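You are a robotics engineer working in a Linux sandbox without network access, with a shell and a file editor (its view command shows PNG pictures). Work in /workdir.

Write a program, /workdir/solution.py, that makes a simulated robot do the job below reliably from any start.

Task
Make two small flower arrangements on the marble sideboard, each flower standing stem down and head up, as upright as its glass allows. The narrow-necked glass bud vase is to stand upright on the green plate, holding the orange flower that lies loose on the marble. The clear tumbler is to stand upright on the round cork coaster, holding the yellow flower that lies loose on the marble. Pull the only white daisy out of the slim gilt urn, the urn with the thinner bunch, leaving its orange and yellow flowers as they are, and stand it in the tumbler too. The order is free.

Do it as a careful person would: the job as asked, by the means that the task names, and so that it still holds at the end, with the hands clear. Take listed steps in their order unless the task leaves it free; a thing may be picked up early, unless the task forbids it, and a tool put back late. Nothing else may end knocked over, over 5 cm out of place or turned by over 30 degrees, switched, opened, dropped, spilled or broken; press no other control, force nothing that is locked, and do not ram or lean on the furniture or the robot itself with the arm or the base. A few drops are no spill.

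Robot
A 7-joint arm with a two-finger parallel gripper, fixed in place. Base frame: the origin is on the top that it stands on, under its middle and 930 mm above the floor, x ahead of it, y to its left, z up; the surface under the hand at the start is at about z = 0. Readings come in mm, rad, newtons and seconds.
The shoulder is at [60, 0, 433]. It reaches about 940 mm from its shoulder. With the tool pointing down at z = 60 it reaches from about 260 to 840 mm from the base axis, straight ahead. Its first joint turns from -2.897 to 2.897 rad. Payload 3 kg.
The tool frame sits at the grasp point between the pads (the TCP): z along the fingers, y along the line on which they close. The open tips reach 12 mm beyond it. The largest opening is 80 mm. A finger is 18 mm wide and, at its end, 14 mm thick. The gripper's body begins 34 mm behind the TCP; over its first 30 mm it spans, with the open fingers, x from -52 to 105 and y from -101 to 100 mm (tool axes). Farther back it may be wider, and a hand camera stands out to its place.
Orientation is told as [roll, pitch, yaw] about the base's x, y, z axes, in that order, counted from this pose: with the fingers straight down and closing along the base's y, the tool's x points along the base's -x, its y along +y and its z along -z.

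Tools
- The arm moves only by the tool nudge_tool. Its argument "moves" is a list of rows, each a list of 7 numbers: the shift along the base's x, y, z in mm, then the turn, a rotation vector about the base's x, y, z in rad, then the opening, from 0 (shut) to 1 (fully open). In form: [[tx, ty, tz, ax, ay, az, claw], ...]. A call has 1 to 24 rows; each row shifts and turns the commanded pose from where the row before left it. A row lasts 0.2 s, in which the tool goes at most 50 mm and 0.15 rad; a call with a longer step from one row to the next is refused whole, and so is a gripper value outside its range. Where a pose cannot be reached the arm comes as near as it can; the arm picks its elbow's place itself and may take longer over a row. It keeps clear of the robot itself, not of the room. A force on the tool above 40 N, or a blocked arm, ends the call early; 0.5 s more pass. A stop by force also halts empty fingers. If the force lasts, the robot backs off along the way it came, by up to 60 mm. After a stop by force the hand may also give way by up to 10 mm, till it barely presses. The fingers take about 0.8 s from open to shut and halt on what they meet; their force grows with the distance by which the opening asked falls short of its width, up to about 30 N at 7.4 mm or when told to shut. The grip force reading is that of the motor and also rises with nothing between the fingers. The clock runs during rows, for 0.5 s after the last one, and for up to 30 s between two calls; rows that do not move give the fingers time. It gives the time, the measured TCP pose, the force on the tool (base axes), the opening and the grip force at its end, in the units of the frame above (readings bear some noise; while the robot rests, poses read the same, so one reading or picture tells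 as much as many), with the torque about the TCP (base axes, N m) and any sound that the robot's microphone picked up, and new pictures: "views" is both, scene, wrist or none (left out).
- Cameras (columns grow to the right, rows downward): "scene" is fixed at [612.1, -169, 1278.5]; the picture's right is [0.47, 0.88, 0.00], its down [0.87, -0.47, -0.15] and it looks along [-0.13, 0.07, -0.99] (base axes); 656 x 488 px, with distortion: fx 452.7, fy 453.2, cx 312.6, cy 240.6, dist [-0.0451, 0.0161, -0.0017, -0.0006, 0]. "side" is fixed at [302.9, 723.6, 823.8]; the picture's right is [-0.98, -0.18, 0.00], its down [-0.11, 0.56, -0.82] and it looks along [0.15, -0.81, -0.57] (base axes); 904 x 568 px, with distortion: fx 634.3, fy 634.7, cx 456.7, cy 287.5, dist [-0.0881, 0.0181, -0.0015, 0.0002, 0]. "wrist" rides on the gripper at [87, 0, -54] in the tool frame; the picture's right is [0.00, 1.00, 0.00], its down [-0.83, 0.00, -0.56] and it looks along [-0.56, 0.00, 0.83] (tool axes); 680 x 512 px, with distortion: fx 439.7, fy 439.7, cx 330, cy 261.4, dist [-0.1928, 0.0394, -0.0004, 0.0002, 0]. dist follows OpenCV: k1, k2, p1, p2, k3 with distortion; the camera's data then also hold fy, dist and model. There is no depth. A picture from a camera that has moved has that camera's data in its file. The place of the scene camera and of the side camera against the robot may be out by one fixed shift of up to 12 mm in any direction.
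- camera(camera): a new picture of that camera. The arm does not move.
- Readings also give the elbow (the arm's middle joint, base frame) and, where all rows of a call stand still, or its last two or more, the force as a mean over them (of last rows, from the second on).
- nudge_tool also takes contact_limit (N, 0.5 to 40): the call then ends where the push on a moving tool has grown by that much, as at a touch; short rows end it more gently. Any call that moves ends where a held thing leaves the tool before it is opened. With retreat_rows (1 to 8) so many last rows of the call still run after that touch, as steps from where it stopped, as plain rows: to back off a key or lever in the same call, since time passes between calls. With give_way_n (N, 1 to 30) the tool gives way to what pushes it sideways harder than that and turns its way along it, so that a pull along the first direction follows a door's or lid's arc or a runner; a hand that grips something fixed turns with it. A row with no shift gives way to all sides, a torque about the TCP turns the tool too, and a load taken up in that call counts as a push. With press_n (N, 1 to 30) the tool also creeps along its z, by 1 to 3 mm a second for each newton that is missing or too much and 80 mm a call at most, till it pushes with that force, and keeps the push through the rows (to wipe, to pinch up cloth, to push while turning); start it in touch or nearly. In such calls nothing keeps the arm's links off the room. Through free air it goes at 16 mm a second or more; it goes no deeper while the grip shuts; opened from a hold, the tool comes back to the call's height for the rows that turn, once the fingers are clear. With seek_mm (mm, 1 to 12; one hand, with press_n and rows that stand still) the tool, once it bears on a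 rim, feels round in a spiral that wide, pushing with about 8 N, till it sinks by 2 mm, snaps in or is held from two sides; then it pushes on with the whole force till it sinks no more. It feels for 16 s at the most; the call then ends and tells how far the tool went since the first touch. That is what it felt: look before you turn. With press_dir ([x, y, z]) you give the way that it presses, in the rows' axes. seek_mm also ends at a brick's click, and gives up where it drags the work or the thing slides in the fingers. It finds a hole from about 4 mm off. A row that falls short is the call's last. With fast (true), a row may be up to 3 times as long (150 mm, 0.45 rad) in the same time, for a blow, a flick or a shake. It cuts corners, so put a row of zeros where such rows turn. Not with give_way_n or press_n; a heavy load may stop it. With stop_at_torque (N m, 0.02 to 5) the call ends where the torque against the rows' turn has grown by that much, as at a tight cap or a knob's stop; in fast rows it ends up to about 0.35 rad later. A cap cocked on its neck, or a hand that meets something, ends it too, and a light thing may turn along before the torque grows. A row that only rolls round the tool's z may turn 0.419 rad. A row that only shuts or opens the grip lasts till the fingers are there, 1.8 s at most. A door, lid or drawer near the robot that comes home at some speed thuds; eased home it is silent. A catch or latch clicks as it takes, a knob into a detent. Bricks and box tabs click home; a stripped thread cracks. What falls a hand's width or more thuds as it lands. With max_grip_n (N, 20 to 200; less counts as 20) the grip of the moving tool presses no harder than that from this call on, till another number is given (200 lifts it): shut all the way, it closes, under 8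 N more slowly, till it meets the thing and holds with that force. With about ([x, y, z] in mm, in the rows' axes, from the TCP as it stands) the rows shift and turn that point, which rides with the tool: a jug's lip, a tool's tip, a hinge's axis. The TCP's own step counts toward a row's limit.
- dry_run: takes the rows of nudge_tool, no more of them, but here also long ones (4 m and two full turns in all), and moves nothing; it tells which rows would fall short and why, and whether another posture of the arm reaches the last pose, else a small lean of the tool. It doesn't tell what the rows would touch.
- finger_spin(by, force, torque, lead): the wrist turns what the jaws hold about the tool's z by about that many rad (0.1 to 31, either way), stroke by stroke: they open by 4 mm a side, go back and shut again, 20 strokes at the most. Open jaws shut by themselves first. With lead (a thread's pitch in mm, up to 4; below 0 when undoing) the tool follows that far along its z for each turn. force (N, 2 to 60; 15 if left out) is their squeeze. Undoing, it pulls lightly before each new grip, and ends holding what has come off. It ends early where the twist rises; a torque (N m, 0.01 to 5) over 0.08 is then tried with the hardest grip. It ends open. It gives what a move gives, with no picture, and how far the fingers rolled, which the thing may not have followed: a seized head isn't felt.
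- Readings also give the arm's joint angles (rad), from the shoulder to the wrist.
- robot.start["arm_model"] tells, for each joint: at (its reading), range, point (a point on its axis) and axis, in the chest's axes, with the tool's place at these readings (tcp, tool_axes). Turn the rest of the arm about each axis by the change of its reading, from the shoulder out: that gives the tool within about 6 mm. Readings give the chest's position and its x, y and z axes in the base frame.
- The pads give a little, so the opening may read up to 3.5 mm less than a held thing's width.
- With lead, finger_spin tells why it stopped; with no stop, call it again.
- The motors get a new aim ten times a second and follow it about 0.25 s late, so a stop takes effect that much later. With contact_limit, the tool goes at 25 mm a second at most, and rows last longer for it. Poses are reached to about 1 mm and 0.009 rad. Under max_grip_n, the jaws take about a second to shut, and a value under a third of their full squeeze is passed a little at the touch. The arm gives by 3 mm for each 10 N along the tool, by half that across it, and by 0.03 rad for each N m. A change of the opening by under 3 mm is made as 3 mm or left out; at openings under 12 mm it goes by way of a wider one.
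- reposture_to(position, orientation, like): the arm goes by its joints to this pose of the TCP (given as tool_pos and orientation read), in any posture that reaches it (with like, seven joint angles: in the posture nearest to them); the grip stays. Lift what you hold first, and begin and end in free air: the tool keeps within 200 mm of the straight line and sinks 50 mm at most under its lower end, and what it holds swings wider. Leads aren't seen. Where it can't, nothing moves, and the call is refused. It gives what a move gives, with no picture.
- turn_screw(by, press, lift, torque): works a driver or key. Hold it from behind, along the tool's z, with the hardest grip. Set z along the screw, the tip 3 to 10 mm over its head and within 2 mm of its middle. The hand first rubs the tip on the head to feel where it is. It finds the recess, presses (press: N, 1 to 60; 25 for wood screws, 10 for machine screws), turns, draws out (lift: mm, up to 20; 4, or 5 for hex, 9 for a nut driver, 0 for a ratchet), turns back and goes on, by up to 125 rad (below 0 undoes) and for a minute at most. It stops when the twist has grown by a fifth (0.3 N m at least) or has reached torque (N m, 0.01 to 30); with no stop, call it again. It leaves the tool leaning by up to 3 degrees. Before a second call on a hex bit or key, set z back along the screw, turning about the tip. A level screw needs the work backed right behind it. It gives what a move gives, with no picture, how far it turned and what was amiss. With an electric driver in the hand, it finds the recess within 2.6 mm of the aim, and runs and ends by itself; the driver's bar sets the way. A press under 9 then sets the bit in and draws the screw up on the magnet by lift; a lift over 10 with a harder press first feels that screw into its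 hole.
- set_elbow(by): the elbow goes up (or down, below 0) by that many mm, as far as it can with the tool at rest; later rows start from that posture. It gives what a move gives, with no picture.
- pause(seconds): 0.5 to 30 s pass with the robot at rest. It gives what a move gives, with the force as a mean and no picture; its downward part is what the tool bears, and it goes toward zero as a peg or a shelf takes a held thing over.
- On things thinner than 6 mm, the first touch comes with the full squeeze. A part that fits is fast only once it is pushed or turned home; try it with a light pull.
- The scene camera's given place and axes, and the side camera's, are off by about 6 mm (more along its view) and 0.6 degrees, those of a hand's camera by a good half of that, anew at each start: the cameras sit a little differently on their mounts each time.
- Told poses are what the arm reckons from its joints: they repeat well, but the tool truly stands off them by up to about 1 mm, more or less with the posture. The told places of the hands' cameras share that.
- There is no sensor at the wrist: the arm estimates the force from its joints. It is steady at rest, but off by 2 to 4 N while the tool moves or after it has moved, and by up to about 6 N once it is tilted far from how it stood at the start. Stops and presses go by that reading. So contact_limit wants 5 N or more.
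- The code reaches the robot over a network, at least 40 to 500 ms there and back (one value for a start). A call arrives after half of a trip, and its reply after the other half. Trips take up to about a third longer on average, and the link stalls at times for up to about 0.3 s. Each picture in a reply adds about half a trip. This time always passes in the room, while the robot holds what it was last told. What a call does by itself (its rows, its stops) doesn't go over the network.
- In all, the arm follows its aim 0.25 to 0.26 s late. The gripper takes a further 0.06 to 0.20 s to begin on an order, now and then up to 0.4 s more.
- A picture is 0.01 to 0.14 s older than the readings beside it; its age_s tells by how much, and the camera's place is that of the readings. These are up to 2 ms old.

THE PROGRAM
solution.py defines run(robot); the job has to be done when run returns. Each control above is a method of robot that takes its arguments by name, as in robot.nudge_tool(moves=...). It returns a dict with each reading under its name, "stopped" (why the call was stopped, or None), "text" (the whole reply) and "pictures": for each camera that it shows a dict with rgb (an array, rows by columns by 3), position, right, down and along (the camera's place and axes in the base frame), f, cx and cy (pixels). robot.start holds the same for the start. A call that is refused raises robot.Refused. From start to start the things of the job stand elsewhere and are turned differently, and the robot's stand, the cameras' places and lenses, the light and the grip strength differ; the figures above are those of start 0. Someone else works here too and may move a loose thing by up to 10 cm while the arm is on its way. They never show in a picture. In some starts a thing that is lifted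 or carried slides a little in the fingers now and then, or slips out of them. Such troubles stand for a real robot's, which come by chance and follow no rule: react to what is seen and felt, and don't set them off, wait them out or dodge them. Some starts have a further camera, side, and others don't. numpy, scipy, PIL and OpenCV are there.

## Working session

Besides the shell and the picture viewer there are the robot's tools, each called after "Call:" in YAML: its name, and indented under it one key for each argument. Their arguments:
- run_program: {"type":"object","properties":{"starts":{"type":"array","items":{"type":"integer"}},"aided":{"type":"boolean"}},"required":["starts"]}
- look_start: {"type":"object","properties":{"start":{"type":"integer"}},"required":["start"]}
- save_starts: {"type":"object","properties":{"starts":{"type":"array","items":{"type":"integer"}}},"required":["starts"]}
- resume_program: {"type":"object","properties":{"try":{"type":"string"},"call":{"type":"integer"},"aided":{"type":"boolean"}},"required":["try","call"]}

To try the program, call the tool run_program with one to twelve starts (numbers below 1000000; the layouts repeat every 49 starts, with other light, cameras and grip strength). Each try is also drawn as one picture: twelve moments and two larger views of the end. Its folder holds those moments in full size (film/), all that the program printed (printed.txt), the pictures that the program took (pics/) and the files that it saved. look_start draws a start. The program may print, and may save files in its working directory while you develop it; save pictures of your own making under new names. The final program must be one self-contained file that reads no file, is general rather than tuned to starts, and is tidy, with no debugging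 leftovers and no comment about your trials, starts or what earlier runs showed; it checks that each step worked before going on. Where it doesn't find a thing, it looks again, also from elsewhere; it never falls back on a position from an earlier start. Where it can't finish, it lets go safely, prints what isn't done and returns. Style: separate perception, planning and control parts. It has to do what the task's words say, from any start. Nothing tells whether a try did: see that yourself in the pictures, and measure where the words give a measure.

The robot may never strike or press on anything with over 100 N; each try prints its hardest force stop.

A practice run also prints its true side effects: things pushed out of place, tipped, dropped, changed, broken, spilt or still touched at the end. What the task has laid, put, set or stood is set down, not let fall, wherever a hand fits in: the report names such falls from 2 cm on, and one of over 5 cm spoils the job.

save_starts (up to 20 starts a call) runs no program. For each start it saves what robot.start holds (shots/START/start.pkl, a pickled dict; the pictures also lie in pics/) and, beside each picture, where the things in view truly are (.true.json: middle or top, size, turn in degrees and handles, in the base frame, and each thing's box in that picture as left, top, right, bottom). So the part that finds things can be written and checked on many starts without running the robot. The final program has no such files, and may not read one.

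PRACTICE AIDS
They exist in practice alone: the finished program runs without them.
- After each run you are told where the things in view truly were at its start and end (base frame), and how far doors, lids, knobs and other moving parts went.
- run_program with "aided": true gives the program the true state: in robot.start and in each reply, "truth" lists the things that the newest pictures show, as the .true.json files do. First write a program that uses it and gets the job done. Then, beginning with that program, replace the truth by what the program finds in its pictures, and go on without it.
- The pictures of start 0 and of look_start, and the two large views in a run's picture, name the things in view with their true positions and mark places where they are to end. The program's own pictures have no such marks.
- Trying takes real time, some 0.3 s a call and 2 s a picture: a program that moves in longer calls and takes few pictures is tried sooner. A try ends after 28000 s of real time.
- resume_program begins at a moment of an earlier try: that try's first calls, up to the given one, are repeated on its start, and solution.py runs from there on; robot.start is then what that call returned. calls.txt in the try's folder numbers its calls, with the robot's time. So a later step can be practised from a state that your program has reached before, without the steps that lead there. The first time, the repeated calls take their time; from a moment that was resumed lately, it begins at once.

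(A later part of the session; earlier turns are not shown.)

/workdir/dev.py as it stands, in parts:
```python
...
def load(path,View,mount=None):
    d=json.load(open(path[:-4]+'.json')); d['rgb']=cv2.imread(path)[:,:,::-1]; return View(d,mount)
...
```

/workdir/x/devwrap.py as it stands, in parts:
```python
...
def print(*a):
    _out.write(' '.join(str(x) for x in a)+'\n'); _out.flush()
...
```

```bash
cd /workdir && cat src/15_things.py src/28_observer.py
```

```text
# =============================================================================
# The things and their sizes
# =============================================================================

@dataclass(frozen=True)
class Round:
    """A round thing, known in pictures by the circle of its upper edge."""
    name: str
    radius: float
    height: float
    floor: float    # height of the face that it carries things on
    rings: tuple    # its outline, as rings: inner, outer, low, high, rounding

    @property
    def depth(self):
        return self.height - self.floor


@dataclass(frozen=True)
class Urn:
    name: str
    looks: tuple    # where petals are, and are not: inner, outer, height, weight
    rings: tuple


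@dataclass(frozen=True)
class Kind:
    """A kind of flower. Lengths run along the stem from its tip."""
    name: str
    length: float   # to the middle of the head
    knee: float     # to the bend in the stem
    bend: float
    hold: float     # to where the fingers take it
    most_lean: float    # at which it counts as standing well in its glass

    def points(self, distance):
        """Points of the stem, in the flower's frame."""
        upper = np.maximum(np.asarray(distance, float) - self.knee, 0)
        return np.stack([upper * np.sin(self.bend), 0 * upper, distance - upper * (1 - np.cos(self.bend))], axis=-1)

    def ring(self, distance, radius, count):
        """Points round the upper stem, in the flower's frame."""
        return self.points(distance) + circle_points(np.zeros(3), radius, count) @ turn([0, 1, 0], self.bend).T


VASE = Round('bud vase', 11.0, 149.7, 12.0, ((0, 15, 0, 68, 20), (0, 0, 60, 138, 14)))
TUMBLER = Round('tumbler', 38.8, 91.2, 12.0, ((0, 38, 0, 90, 3),))
PLATE = Round('green plate', 99.2, 19.5, 6.0, ((0, 96, 0, 4, 3), (75, 97, 0, 17, 3)))
COASTER = Round('cork coaster', 50.3, 3.0, 6.0, ((0, 48, 0, 4, 2),))
SWAY = Round('room that a flower may fall into', 0.0, 0.0, 0.0, ((0, 150, 130, 240, 45),))
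SUPPORT = {TUMBLER: COASTER, VASE: PLATE}
OFF_CENTRE = {PLATE: 16.0, COASTER: 13.0}   # how far from its middle a glass may stand
TUMBLER_TAPER, RIM_WIDTH, FOOT_RADIUS = 0.06, 4.5, 32.0

SLIM_URN = Urn('slim urn', ((100, 128, 360, 1.0), (72, 92, 235, 0.8), (142, 165, 350, -0.8), (0, 55, 250, -1.0)),
               ((0, 72, 0, 100, 5), (0, 70, 120, 240, 30), (0, 108, 290, 300, 36), (116, 116, 330, 366, 31)))
FULL_URN = Urn('full urn', ((120, 155, 340, 1.0), (0, 45, 5, 0.7), (190, 220, 340, -0.9), (75, 105, 0, -0.4)),
               ((0, 72, 0, 100, 5), (0, 80, 130, 240, 35), (0, 0, 330, 330, 182)))
HOLDER_FLOOR, HOLDER_TOP, BUNCH_TOP = 184.0, 236.0, 397.0
HOLDER_PLAY = 0.016     # the lean of a stem in its hole of the urn's holder

ORANGE = Kind('orange flower', 222.0, 120.0, 0.0, 172.0, 0.3)
YELLOW = Kind('yellow flower', 222.0, 120.0, 0.0, 172.0, 0.3)
DAISY = Kind('white daisy', 262.0, 120.0, 0.218, 208.0, 0.77)
GLASS_FOR = {DAISY: TUMBLER, YELLOW: TUMBLER, ORANGE: VASE}
STEM_RADIUS, HEAD_RADIUS = 2.5, 33.0
LEAF_DEPTH = 30.0       # the leaves begin this far below the middle of a head
DISC_RISE, DISC_RADIUS = 4.0, 8.5       # the daisy's yellow disc, above the middle of its head
RESTING_HEAD = 22.5     # the middle of a lying flower's head above the marble
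MARBLE_DEPTH, WORK_LENGTH = 692.0, 1000.0
MIRROR_FRAME = 62.0     # how far the mirror's frame stands out from the wall
SCONCE_AT = (-690.0, 110.0)     # along the wall from the slim urn, and out from the wall
SCONCE_RING = (0, 290, 590, 1100, 20)


@dataclass
class Flower:
    """A flower's frame has its origin at the tip, z up the stem and x the way that the stem bends."""
    kind: Kind
    frame: np.ndarray

    @classmethod
    def pointing(cls, kind, tip, axis, bend_way):
        return cls(kind, make_pose(tool_axes(axis, np.cross(axis, bend_way)), tip))

    @property
    def tip(self):
        return self.frame[:3, 3]

    @property
    def axis(self):
        return self.frame[:3, 2]

    @property
    def upper_axis(self):
        return self.axis * np.cos(self.kind.bend) + self.frame[:3, 0] * np.sin(self.kind.bend)

    @property
    def head(self):
        return self.at(self.kind.length)

    def at(self, distance):
        return to_base(self.frame, self.kind.points(distance))

    def moved(self, pose):
        return Flower(self.kind, pose @ self.frame)

    def in_frame(self, pose):
        return self.moved(np.linalg.inv(pose))

    def outline(self):
        """Convex bodies that cover the head and the stem."""
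        kind = self.kind
        head = [kind.ring(kind.length + rise, radius, 16) for rise, radius in ((10, 20), (2, 36), (-LEAF_DEPTH, 18))]
        stem = [kind.ring(distance, 3 * STEM_RADIUS, 6) for distance in (0, kind.knee, kind.hold)]
        return [to_base(self.frame, np.vstack(rings)) for rings in (head, stem)]


@dataclass
class Marble:
    """The sideboard's top: a strip between the wall and the front edge."""
    outward: np.ndarray
    front: float

    @property
    def back(self):
        return self.front - MARBLE_DEPTH

    @property
    def along(self):
        """The way along the wall that lies ahead of the robot."""
        across = np.cross(UP, self.outward)
        return across * np.sign(across[0])

    def holds(self, points, margin=0.0):
        depth = np.asarray(points) @ self.outward
        return (depth > self.back + margin) & (depth < self.front - margin)


@dataclass
class Layout:
    """Where things are believed to be. A place is the middle of a thing's foot."""
    marble: Marble = None
    urns: dict = field(default_factory=dict)
    places: dict = field(default_factory=dict)
    flowers: dict = field(default_factory=dict)
    leans: dict = field(default_factory=dict)   # the axis of a glass that rests aslant; its place is under its rim
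    held: object = None     # the glass, or the kind of flower, that is in the hand

    def surface(self, points):
        """The height of the marble, the coaster or the plate under some points."""
        heights = np.zeros(np.shape(points)[:-1])
        for support in SUPPORT.values():
            if support in self.places:
                out = np.linalg.norm((points - self.places[support])[..., :2], axis=-1) / support.radius
                heights = np.where(out < 1, np.interp(out, [0.65, 1], [support.floor, support.height]), heights)
        return heights

    def floor_of(self, holder):
        """The middle and the radius of the floor on which stems stand in a glass or urn."""
        if holder is SLIM_URN:
            return self.urns[holder] + UP * HOLDER_FLOOR, 45.0
        return self.places[holder] + UP * holder.floor, 31.0 if holder is TUMBLER else 24.0

    def holder_of(self, flower):
        """The glass or urn that a flower stands in, if any."""
        if flower.axis[2] > 0.5:
            for glass in filter(self.knows, SUPPORT):
                if level_gap(flower.tip, self.places[glass]) < 48 and flower.tip[2] < glass.height:
                    return glass
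            if flower.tip[2] > HOLDER_FLOOR - 10 and level_gap(flower.tip, self.urns[SLIM_URN]) < 60:
                return SLIM_URN
        return None

    def kinds_in(self, glass):
        return [kind for kind, flower in self.flowers.items() if self.holder_of(flower) is glass]

    def knows(self, thing):
        return thing in self.urns or thing in self.places or thing in self.flowers

    def is_done(self, thing):
        """Whether a glass stands on its support, or a flower upright in its glass."""
        if thing in SUPPORT:
            support = SUPPORT[thing]
            return (self.knows(thing) and self.knows(support)
                    and level_gap(self.places[thing], self.places[support]) < OFF_CENTRE[support])
        return (thing in self.kinds_in(GLASS_FOR[thing])
                and angle_between(self.flowers[thing].axis, UP) < thing.most_lean)


# =============================================================================
# Perception: keeping the layout up to date
# =============================================================================

THINGS = (SLIM_URN, FULL_URN, PLATE, COASTER, VASE, TUMBLER, DAISY, YELLOW, ORANGE)
FROM_AFAR, FROM_NEAR = 0.1, 0.3     # how well a flower's stem has to match
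HUE_BETWEEN = 38.5                  # between orange and yellow petals
CLOSE_BY, SHIFTED = 30.0, 130.0     # how far off a thing is looked for: as measured, and as someone may have moved it


def is_plain(circle, thing):
    """Whether a circle can be trusted by itself: veins in the marble may look like a part of the vase's rim."""
    return thing is not VASE or circle.share > 0.72


def may_be(kind, hue):
    """Whether a marigold of some hue may be of a kind; the backs of its petals look redder than their faces."""
    return hue > HUE_BETWEEN - 1.5 if kind is YELLOW else hue < HUE_BETWEEN + 1.5


class Observer:
    """Holds the layout and changes it by what pictures show."""

    def __init__(self):
        self.layout, self.mount = Layout(), Mount()
        self.sightings, self.close_views = {}, {}   # of each round thing, since it was last touched

    @property
    def missing(self):
        return [thing for thing in THINGS if not self.layout.knows(thing) and thing is not self.layout.held]

    def forget(self, *things):
        layout = self.layout
        for table in (layout.urns, layout.places, layout.flowers, layout.leans, self.sightings, self.close_views):
            for thing in things:
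                table.pop(thing, None)

    def disturb(self, glass):
        """Takes note that a glass may be nudged, so that earlier sights no longer tell its exact place."""
        for thing in (glass, SUPPORT[glass]):
            self.sightings.pop(thing, None)

    def past_urns(self, views, up_to=np.inf):
        """Some views without the parts of the urns that are up to so far from the camera."""
        outlines = urn_outlines(self.layout)
        return [view.without(body for body in outlines if norm(body.mean(axis=0) - view.eye) < up_to) for view in views]

    def note(self, thing, view, circle):
        """Takes in one sight of a round thing; the last few sights of it, unmoved, give its place."""
        places, sightings = self.layout.places, self.sightings.get(thing)
        if view.mount is None:
            places.setdefault(thing, circle.centre - UP * thing.height)
            return
        sight = Sightings(circle.centre[2], [view.told], [unit(to_local(view.pose, circle.centre))])
        if sightings and level_gap(circle.centre, places[thing]) < self.mount.leeway(sightings, sight):
            sightings.poses += sight.poses
            sightings.rays += sight.rays
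        else:
            self.sightings[thing] = sight
            self.mount.series += [sight] * (thing is not COASTER)   # its edge has no sharp height
        self.mount.adjust()
        for known, sightings in self.sightings.items():
            hits, weights = sightings.hits(self.mount.pose)
            places[known] = at_height(np.average(hits[-3:], 0, weights[-3:] ** 2), sightings.height - known.height)

    def find_aslant(self, views, places, needed):
        """Takes in the tumbler if so many views show it aslant near one of some places, and tells whether they do."""
        found = LeanSearch(views, self.layout, places).best(needed)
        if found:
            rim, self.layout.leans[TUMBLER] = found
            self.layout.places[TUMBLER] = rim - UP * TUMBLER.height
            self.disturb(TUMBLER)
        return found is not None

    def spot_aslant(self, view):
        """Measures the tumbler if the last close views show it aslant on the plate's edge, and tells if they do."""
        layout, place = self.layout, self.layout.places[TUMBLER]
        layout.leans.pop(TUMBLER, None)
        by_plate = layout.knows(PLATE) and level_gap(place, layout.places[PLATE]) < PLATE.radius + TUMBLER.height
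        if not by_plate or layout.is_done(TUMBLER) or view.mm_per_pixel(place) > 1.1:
            return False
        views = self.close_views[TUMBLER] = self.close_views.get(TUMBLER, [])[-2:] + [view]
        return len(views) > 1 and self.find_aslant(views, [place], len(views))

    def spot(self, thing, view, reach=CLOSE_BY):
        """Measures a round thing within reach of its believed place, and tells whether it was seen."""
        if thing is TUMBLER and self.spot_aslant(view):
            return True
        place = self.layout.places[thing]
        for limit in sorted({CLOSE_BY, reach}):
            before = norm(place + UP * thing.height - view.eye) if limit == CLOSE_BY and thing in SUPPORT else np.inf
            circle = find_circle(self.past_urns([view], before)[0], thing, self.layout, place, limit)
            if circle and (limit == CLOSE_BY or is_plain(circle, thing)):
                self.note(thing, view, circle)
                return True
        return False

    def lies_still(self, support, view):
        """Whether the colour of a half hidden support fits its believed place about as well as any near it."""
        chart = Chart.around(self.layout.places[support], 3 * support.radius, support.radius / 16)
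        colour, seen = chart.lay(view, view.glaze if support is PLATE else view.cork, support.height)
        evidence = ((colour > 0.35) - np.float32(0.35)) * seen
        fit = filtered(evidence, chart.ring(-chart.pitch, 0.94 * support.radius))
        return fit[48, 48] > fit[16:81, 16:81].max() - 0.08

    def search_round(self, thing, views):
        circles = [find_circle(view, thing, self.layout) for view in views]
        found = [(circle, view) for circle, view in zip(circles, views) if circle and is_plain(circle, thing)]
        if found:
            circle, best = max(found, key=lambda pair: pair[0].share + 0.3 * pair[1].trust)
            self.note(thing, best, circle)
            for view in views:
                if view is not best and view.mount:
                    self.spot(thing, view)

    def search_aslant(self, views):
        """Searches the plate's edge for the tumbler, if that is missing."""
        if TUMBLER in self.missing and self.layout.knows(PLATE):
            edge = circle_points(self.layout.places[PLATE], PLATE.radius, 12)
            self.find_aslant([view for view in self.past_urns(views) if view.mount], edge, 2)

    def match_flower(self, kind, views, holder, least, others, near=None):
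        """A flower of some shape in a holder or lying, maybe near a guess, apart from other flowers."""
        if holder is not SLIM_URN:
            heads = [ball_points(other.head, HEAD_RADIUS) for other in others if kind is not DAISY or not holder]
            views = [view.without(heads) for view in self.past_urns(views)]
        layout = self.layout
        about = near.head if near else layout.floor_of(holder)[0] + UP * 180 if holder else layout.marble.along * 450
        search = FlowerSearch(views, layout, kind, holder, about, others)
        if holder:
            guesses = search.standing_guesses()
        else:
            guesses = search.shaken(near.frame[None], 15.0, 5000) if near else search.lying_guesses()
        flower, stem, head = search.best(guesses)
        hidden_stem = holder is SLIM_URN
        return flower if head > least + 0.1 and (stem > least or hidden_stem) else None

    def measure_flower(self, kind, views, holder):
        """Measures a flower from near, in a holder or else lying, and tells whether it was seen."""
        flowers = self.layout.flowers
        others = [flower for flower in flowers.values() if flower.kind is not kind]
        if holder:
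            flower = self.match_flower(kind, views, holder, FROM_NEAR, others)
        else:
            flower = (self.match_flower(kind, views, None, FROM_NEAR, others, flowers[kind])
                      or self.match_flower(kind, views[-1:], None, FROM_NEAR, others))
            if flower and kind is not DAISY and not may_be(kind, petal_hue(views, flower)):
                return False
        if flower:
            flowers[kind] = flower
        return flower is not None

    def shows_flower(self, flower, view):
        """Whether a picture from close by shows a flower where it is believed to be."""
        search = FlowerSearch([view], self.layout, flower.kind, self.layout.holder_of(flower), flower.head)
        stem, head = search.matches(flower.frame[None], 4.0)[:2, 0]
        return head > 0.25 and (stem > 0.2 or flower.kind is DAISY)

    def search_flowers(self, views):
        flowers = self.layout.flowers
        for kind, holder in ((DAISY, SLIM_URN), (DAISY, TUMBLER), (YELLOW, TUMBLER), (ORANGE, VASE), (DAISY, None)):
            if kind in self.missing and (holder is None or self.layout.knows(holder)):
                if flower := self.match_flower(kind, views, holder, FROM_AFAR, flowers.values()):
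                    flowers[kind] = flower
        wanted, lying = [kind for kind in (ORANGE, YELLOW) if kind in self.missing], []
        for kind in wanted:
            if flower := self.match_flower(kind, views, None, FROM_AFAR, [*flowers.values(), *lying]):
                lying.append(flower)
        hues = [petal_hue(views, flower) for flower in lying]
        for flower, hue in zip(lying, hues):
            kind = wanted[-1] if hue > (np.mean(hues) if len(hues) == 2 else HUE_BETWEEN) else wanted[0]
            if may_be(kind, hue):
                flowers[kind] = Flower(kind, flower.frame)

    def survey(self, views):
        """Searches some pictures for all that is missing."""
        layout = self.layout
        layout.marble = layout.marble or find_marble(views)
        for urn in (SLIM_URN, FULL_URN):
            if not layout.knows(urn):
                place = find_urn(views, layout.marble, urn, layout.urns.values()) if layout.marble else None
                if place is None:
                    return
                layout.urns[urn] = place
        for thing in self.missing:
            if isinstance(thing, Round):
                self.search_round(thing, self.past_urns(views))
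        self.search_flowers(views)
```

```bash
cd /workdir && python3 - <<'E'
import glob,pickle,collections
for f in sorted(glob.glob('runs/*/log.pkl')):
    try: L=pickle.load(open(f,'rb'))
    except Exception as e: continue
    seen=collections.Counter()
    for e in L:
        if not isinstance(e,dict) or e.get('held') in ('yellow flower','orange flower','white daisy'): continue
        for t in e.get('things',[]):
            if 'silk' in t['name'] and t.get('tilt') is not None and 'centre' in t and t['centre'][2]<200:
                if t['tilt']>8 and not (83<=t['tilt']<=86 and 'spare' in t['name']) and not (38<=t['tilt']<=42 and 'daisy' in t['name']): seen[(t['name'][:10],t['tilt'],int(t['centre'][2]))]+=1
    if seen: print(f[5:-8],dict(seen))
E
```

```text
Traceback (most recent call last):
  File "<stdin>", line 7, in <module>
ValueError: The truth value of an array with more than one element is ambiguous. Use a.any() or a.all()
```

```bash
cd /workdir && python3 - <<'E'
import glob,pickle,collections
for f in sorted(glob.glob('runs/*/log.pkl')):
    try: L=pickle.load(open(f,'rb'))
    except Exception as e: continue
    seen=collections.Counter()
    for e in L:
        if not isinstance(e,dict) or isinstance(e.get('held'),str) and e['held'] in ('yellow flower','orange flower','white daisy'): continue
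        for t in e.get('things') or []:
            if 'silk' in t['name'] and t.get('tilt') is not None and 'centre' in t and t['centre'][2]<200:
                if t['tilt']>8 and not (83<=t['tilt']<=86 and 'spare' in t['name']) and not (38<=t['tilt']<=42 and 'daisy' in t['name']): seen[(t['name'][:10],t['tilt'],int(t['centre'][2]))]+=1
    if seen and int(f[5:8])>=24: print(f[5:-8],dict(seen))
E
cat x/slip.py
```

```text
024_start1 {('silk daisy', 10, 156): 10}
024_start2 {('spare silk', 42, 110): 32}
024_start3 {('spare silk', 39, 108): 11, ('spare silk', 37, 110): 10, ('spare silk', 37, 143): 1, ('silk daisy', 95, 31): 14, ('silk daisy', 91, 23): 37}
024_start4 {('silk daisy', 79, 1): 38}
024_start5 {('spare silk', 45, 114): 55}
024_start6 {('silk daisy', 10, 156): 16, ('spare silk', 45, 114): 16}
025_start1 {('spare silk', 90, 22): 7, ('spare silk', 39, 107): 5}
025_start6 {('spare silk', 39, 107): 5, ('spare silk', 44, 112): 8, ('spare silk', 39, 108): 5, ('spare silk', 42, 111): 5, ('spare silk', 42, 112): 5, ('spare silk', 46, 114): 10}
027_start0 {('silk daisy', 13, 156): 4, ('silk daisy', 11, 156): 5, ('spare silk', 40, 108): 5, ('silk daisy', 104, 51): 20}
027_start3 {('silk daisy', 9, 155): 4, ('silk daisy', 46, 107): 12, ('silk daisy', 78, 0): 12, ('silk daisy', 10, 155): 4, ('spare silk', 40, 107): 43, ('silk daisy', 107, 58): 38}
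027_start4 {('silk daisy', 9, 155): 4, ('silk daisy', 37, 108): 5, ('silk daisy', 79, 1): 30}
027_start7 {('silk daisy', 80, 10): 52}
027_start8 {('silk daisy', 10, 155): 4, ('silk daisy', 10, 156): 10}
027_start9 {('silk daisy', 10, 155): 4, ('silk daisy', 12, 156): 10}
031_start0 {('silk daisy', 14, 156): 7}
031_start13 {('silk daisy', 10, 155): 4, ('silk daisy', 43, 106): 5}
031_start14 {('silk daisy', 82, 7): 5}
031_start17 {('silk daisy', 10, 155): 4, ('silk daisy', 19, 136): 1, ('silk daisy', 19, 135): 1, ('silk daisy', 48, 107): 3}
031_start3 {('silk daisy', 9, 155): 7}
031_start8 {('silk daisy', 10, 155): 3}
031_start9 {('silk daisy', 78, 6): 12}
035_start12 {('silk daisy', 78, 0): 5}
035_start5 {('silk daisy', 82, 7): 5}
036_start14 {('spare silk', 41, 111): 5, ('spare silk', 39, 108): 13, ('spare silk', 39, 142): 1}
036_start25 {('spare silk', 41, 110): 27}
041_start106 {('spare silk', 31, 116): 5}
042_start112 {('silk daisy', 78, 0): 60}
042_start113 {('spare silk', 125, 79): 43}
042_start114 {('silk daisy', 88, 18): 64, ('spare silk', 90, 22): 17}
042_start115 {('silk daisy', 81, 4): 8, ('spare silk', 44, 113): 8}
054_start132 {('spare silk', 130, 92): 33}

# induced loss of a held thing, to exercise the recovery paths
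class _Slippy:
    def __init__(s,robot,plan): s.r=robot; s.start=robot.start; s.Refused=robot.Refused; s.plan=dict(plan); s.n=Counter()
    def due(s):
        j=_J[0]; h=j and j.layout.held
        if not h or h not in s.plan: return False
        s.n[h]+=1
        return s.n[h]==s.plan[h]
    def lose(s):
        print('# LOSE',_J[0].layout.held.name,'at',_J[0].arm.pose[:3,3])
        s.r.nudge_tool(moves=[[0.]*6+[0.55]]*6,views='none'); r=dict(s.r.nudge_tool(moves=[[0.]*7]*5,views='none')); r['stopped']='the held thing left the tool'; return r
    def nudge_tool(s,moves,**k):
        if np.abs(np.array(moves)[:,:6]).max()>0 and s.due():
            s.r.nudge_tool(moves=moves[:max(1,len(moves)//2)] if len(moves)>8 else moves,**k); return s.lose()
        return s.r.nudge_tool(moves=moves,**k)
    def reposture_to(s,**k):
        r=s.r.reposture_to(**k)
        return s.lose() if s.due() else r
_run=run
def run(robot):
    k=int(abs(robot.start['pictures']['scene']['position'][0])*10)
    plans=[{TUMBLER:1,YELLOW:1,DAISY:5},{VASE:2,ORANGE:2,DAISY:2},{TUMBLER:2,YELLOW:4,ORANGE:7},{VASE:1,DAISY:8,YELLOW:7}]
    print('# plan',k%4,{t.name:n for t,n in plans[k%4].items()})
    _run(_Slippy(robot,plans[k%4]))
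```

```bash
cd /workdir && rm -rf src_054 && cp -r src src_054 && cat ds.py | head -70; grep -n "true tilt 125" runs/042_start113/dev.txt | head -20; grep -n "Setback\|Not done\|Both\|LOSE" runs/042_start113/dev.txt; cat src/26_held.py
```

```text
import base as B, numpy as np, cv2, glob, pickle, time, lg
from dev import load
from truelay import true_layout
np.set_printoptions(precision=1,suppress=True,linewidth=220)
def shot_view(i,cam='scene'):
    s=pickle.load(open(f'shots/{i}/start.pkl','rb')); v=B.View(s['pictures'][cam]); return v.without(B.robot_outline(np.array(s['joint angles']),80))
def view(e,mount=None):
    v=load(e['file'],B.View,(mount or B.Mount()) if e['camera']=='wrist' else None)
    if 'joints' in e: q=e['joints']
    else:
        P=B.postures(e['pose']); q=P[np.argmin(np.abs(P[:,2])+0.3*np.abs(P[:,4]))]
    return v.without(B.robot_outline(q,e['opening']))
RUNS=['runs/017_start%d'%i for i in range(1,7)]+['runs/016_start1','runs/016_start2']
def num(r): return int(r.split('start')[1])
SURV=[r for r in sorted(glob.glob('runs/018_start*'),key=num)]+RUNS[:6]
def survey_views(r,mount=None):
    log=lg.read(r); seen={}
    for e in log:
        if e['label'][:5] in('looko','scene') and e['label'] not in seen: seen[e['label']]=e
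    return [view(e,mount) for e in seen.values()]
def true_mount(r):
    m=B.Mount(); m.error=pickle.load(open('mounts.pkl','rb'))[r]; m.pose=m.correction(m.error); return m
def show(v,gain=170,gamma=1.0):
    return (255*np.clip(v.rgb*gain/255,0,1)**gamma).astype(np.uint8)[:,:,::-1].copy()
def dots(im,v,pts,col=(255,0,255),s=1,off=(0,0)):
    for p in v.project(np.atleast_2d(pts)): cv2.circle(im,tuple(((p-off+.5)*s).astype(int)),1,col,-1)
def zoom(v,centre,half,size=460,gamma=1.0):
    c=v.project(centre); h=int(half/v.mm_per_pixel(centre)); im=show(v,gamma=gamma); off=c.astype(int)-h
    im=cv2.copyMakeBorder(im,900,900,900,900,0)[off[1]+900:off[1]+900+2*h,off[0]+900:off[0]+900+2*h]; s=size/(2*h)
    return cv2.resize(im,(size,size),interpolation=cv2.INTER_CUBIC),dict(s=s,off=off)
def layout_of(e):
    T={t.name:t for t in B.THINGS+(B.SWAY,)}
    return B.Layout(B.Marble(*e['marble']),{T[k]:v for k,v in e['urns'].items()},{T[k]:v for k,v in e['places'].items()},{T[k]:B.Flower(T[k],v) for k,v in e['flowers'].items()})
def obs(e):
    o=B.Observer(); o.layout=layout_of(e); o.mount.error=e['mount']; o.mount.pose=o.mount.correction(e['mount']); return o
def leg_gaps(m): return [round(float(B.hand_clearance(B.to_base(l.pose,l.hand.balls[:,:3]),l.room,l.hand))) for l in m.legs]
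143:      match yellow flower None 2 0.60 0.26 tilt 84.8 tip [ 168.3 -909.8    2.5] true tilt 125 off [ 10.5 -24.3 -66.2]
154:      match yellow flower None 1 0.96 0.73 tilt 84.8 tip [ 120.9 -880.7    2.5] true tilt 125 off [-10.4  -8.8 -66.2]
158:      match yellow flower None 1 0.98 0.73 tilt 84.8 tip [ 132.8 -888.5    2.5] true tilt 125 off [ -5.  -12.4 -66.2]
162:      match yellow flower None 1 0.97 0.75 tilt 84.8 tip [ 128.7 -885.3    2.5] true tilt 125 off [ -6.8 -10.7 -66.2]
166:      match yellow flower None 1 0.98 0.73 tilt 84.8 tip [ 129.8 -886.3    2.5] true tilt 125 off [ -6.3 -11.3 -66.2]
170:      match yellow flower None 1 0.98 0.73 tilt 84.8 tip [ 129.3 -886.2    2.5] true tilt 125 off [ -6.6 -11.3 -66.2]
207:      match yellow flower None 1 0.97 0.76 tilt 84.8 tip [ 131.4 -886.9    2.5] true tilt 125 off [ -5.5 -11.3 -66.2]
211:      match yellow flower None 1 0.98 0.73 tilt 84.8 tip [ 128.7 -886.4    2.5] true tilt 125 off [ -7.  -11.6 -66.2]
215:      match yellow flower None 1 0.98 0.71 tilt 84.8 tip [ 129.1 -886.6    2.5] true tilt 125 off [ -6.7 -11.7 -66.2]
219:      match yellow flower None 1 0.97 0.74 tilt 84.8 tip [ 130.  -886.     2.5] true tilt 125 off [ -6.1 -11.  -66.2]
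223:      match yellow flower None 1 0.98 0.73 tilt 84.8 tip [ 129.1 -886.5    2.5] true tilt 125 off [ -6.8 -11.6 -66.2]
265:      match yellow flower None 1 0.97 0.73 tilt 84.8 tip [ 130.4 -886.9    2.5] true tilt 125 off [ -6.1 -11.7 -66.2]
269:      match yellow flower None 1 0.97 0.74 tilt 84.8 tip [ 129.  -886.     2.5] true tilt 125 off [ -6.6 -11.2 -66.2]
273:      match yellow flower None 1 0.98 0.74 tilt 84.8 tip [ 129.  -886.     2.5] true tilt 125 off [ -6.7 -11.2 -66.2]
277:      match yellow flower None 1 0.97 0.74 tilt 84.8 tip [ 129.1 -885.9    2.5] true tilt 125 off [ -6.6 -11.2 -66.2]
281:      match yellow flower None 1 0.97 0.74 tilt 84.8 tip [ 129.  -885.9    2.5] true tilt 125 off [ -6.6 -11.1 -66.2]
45:# LOSE bud vase at [ 223.2 -528.4  132.3]
46:Setback: a move ended early (the held thing left the tool).
81:# LOSE white daisy at [ 206.2 -628.5  190. ]
82:Setback: a move ended early (the held thing left the tool).
127:# LOSE yellow flower at [ 260.  -567.   302.1]
128:Setback: a move ended early (the held thing left the tool).
155:Setback: no way was found to take the yellow flower.
159:Setback: no way was found to take the yellow flower.
163:Setback: no way was found to take the yellow flower.
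167:Setback: no way was found to take the yellow flower.
171:Setback: no way was found to take the yellow flower.
208:Setback: no way was found to take the yellow flower.
212:Setback: no way was found to take the yellow flower.
216:Setback: no way was found to take the yellow flower.
220:Setback: no way was found to take the yellow flower.
224:Setback: no way was found to take the yellow flower.
266:Setback: no way was found to take the yellow flower.
270:Setback: no way was found to take the yellow flower.
274:Setback: no way was found to take the yellow flower.
278:Setback: no way was found to take the yellow flower.
282:Setback: no way was found to take the yellow flower.
292:Not done: the yellow flower does not stand upright in the tumbler.
# =============================================================================
# Perception: a flower in the hand
# =============================================================================

def edge_field(view, kind):
    """The edges of a picture, as vectors of twice their angle: the same whichever side is the lighter."""
    light = blurred(np.log((view.rgb[:, :, 2] if kind is DAISY else view.rgb[:, :, :2].mean(axis=2)) + 0.05), 1.0)
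    slope = cv2.Scharr(light, -1, 1, 0, scale=1 / 32) + 1j * cv2.Scharr(light, -1, 0, 1, scale=1 / 32)
    edges = slope ** 2 / (np.abs(slope) ** 2 + 0.015 ** 2)
    return np.dstack([edges.real, edges.imag]).astype(np.float32)


def disc_near(view, point):
    """The middle pixel of a held daisy's disc, near some point; even in shade the disc has next to no blue."""
    red, _, blue = cv2.split(blurred(view.rgb, 1.5))
    yellow = cv2.morphologyEx((blue < 0.19 * red).astype(np.uint8), cv2.MORPH_OPEN, np.ones((7, 7), np.uint8))
    _, _, stats, middles = cv2.connectedComponentsWithStats(yellow)
    size, near = 2 * DISC_RADIUS / view.mm_per_pixel(point), view.project(point)
    for (_, _, width, height, area), middle in zip(stats[1:], middles[1:]):
        if 0.65 * size < height < 1.5 * size and area > 0.55 * width * height and norm(middle - near) < size:
            return middle
    return None


class HeadTracker:
    """Tells how a flower has slid between the pads since it was gripped, from the edges of its petals and its disc.

    A slide is a shift along the tool's x and z, a turn about its y and z at the pads' middle,
    and the share by which the head has widened between the fingers.
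    """

    DOME, DOME_SUNK = np.array([35.0, 21.0, 13.0]), 5.0     # half sizes of a head between the fingers
    LEAST_EDGES, LEAST_MATCH = 50, 0.07

    def __init__(self, view, pose, held):
        self.held, self.slide = held, np.zeros(5)
        self.likely = np.array([1.6 if held.kind is DAISY else 4.0, 0.3, 0.12, 0.005, 0.03])
        self.camera = np.linalg.inv(pose) @ view.pose
        dome = pose @ make_pose(tool_axes(held.upper_axis, CLOSING), held.at(held.kind.length - self.DOME_SUNK))
        edges = edge_field(view, held.kind)
        colour = np.maximum(view.petal, view.marble * (held.kind is DAISY))
        pixels = np.argwhere((np.linalg.norm(edges, axis=2) > 0.6) & (blurred(colour, 1.5) > 0.25))[:, ::-1]
        eye, rays = to_local(dome, view.eye) / self.DOME, view.rays(pixels) @ dome[:3, :3] / self.DOME
        nearest = -(rays @ eye) / (rays ** 2).sum(axis=1)
        inside = 1 - ((eye + rays * nearest[:, None]) ** 2).sum(axis=1)
        depth = nearest - np.sqrt(np.maximum(inside, 0) / (rays ** 2).sum(axis=1))
        keep = np.random.default_rng(3).permutation(np.flatnonzero(inside > -0.1))[:1500]
        self.points = to_local(pose, to_base(dome, (eye + rays * depth[:, None])[keep] * self.DOME))
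        self.edges = edges[pixels[keep, 1], pixels[keep, 0]]
        top = to_base(pose, held.at(held.kind.length + DISC_RISE))
        pixel = disc_near(view, top) if held.kind is DAISY else None
        self.disc = None if pixel is None else to_local(pose, view.eye + view.rays(pixel) * norm(top - view.eye))

    @staticmethod
    def motions(slides):
        poses = np.tile(np.eye(4), (len(slides), 1, 1))
        poses[:, :3, :3] = Rotation.from_rotvec(slides[:, [2, 2, 3]] * [0, 1, 1]).as_matrix()
        poses[:, :3, 3] = slides[:, [0, 0, 1]] * [1, 0, 1] + (UP - poses[:, :3, 2]) * PAD_MIDDLE
        return poses

    def pixels(self, view, points, slides):
        poses = np.linalg.inv(self.camera) @ self.motions(slides)
        poses[:, :3, 1] *= 1 + slides[:, 4:]
        points = points @ poses[:, :3, :3].transpose(0, 2, 1) + poses[:, None, :3, 3]
        return view.pixels(points[..., :2] / np.maximum(points[..., 2:], 1)).astype(np.float32)

    def matches(self, view, edges, slides, count=1500):
        found = cv2.remap(edges, self.pixels(view, self.points[:count], slides), None, cv2.INTER_LINEAR)
        return (found * self.edges[:count]).sum(axis=2).mean(axis=1)

    def best_slide(self, view, edges, disc):
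        random = np.random.default_rng(4)
        slides = self.slide + np.vstack([np.zeros(5), random.normal(size=(3000, 5)) * self.likely * 1.3])
        for blur in (5.0, 3.5, 2.5, 1.5, 1.0, 0.7, 0.5):
            details = blurred(edges, blur) - blurred(edges, 4 * blur + 4)
            scores = self.matches(view, details, slides, 500 if blur > 2 else 1500)
            scores *= 1 - 0.015 * ((slides / self.likely) ** 2).sum(axis=1)
            if disc is not None:
                scores /= 1 + ((self.pixels(view, self.disc[None], slides)[:, 0, 1] - disc[1]) / (4 + blur)) ** 2
            kept = slides[np.argsort(-scores)[:int(2 + 3 * blur)]]
            shake = random.normal(size=(400, 5)) * random.random((400, 1)) * [0.2, 0.08, 0.008, 0.002, 0.01] * blur
            shake[:, 2] += shake[:, 0] * 0.013
            slides = np.vstack([kept, kept[random.integers(len(kept), size=400)] + shake])
        return slides[0]

    def follow(self, view):
        """The flower in the tool frame as a new picture shows it, if it does."""
        if len(self.points) < self.LEAST_EDGES:
            return None
        edges, disc = edge_field(view, self.held.kind), None
        if self.disc is not None:
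            last = to_base(view.pose @ np.linalg.inv(self.camera) @ self.motions(self.slide[None])[0], self.disc)
            disc = disc_near(view, last)
        if disc is None or abs(disc[1] - view.project(last)[1]) > 5.0:
            self.slide = self.best_slide(view, edges, disc)
        if disc is None and self.matches(view, edges, self.slide[None])[0] < self.LEAST_MATCH:
            return None
        return self.held.moved(self.motions(self.slide[None])[0])
```

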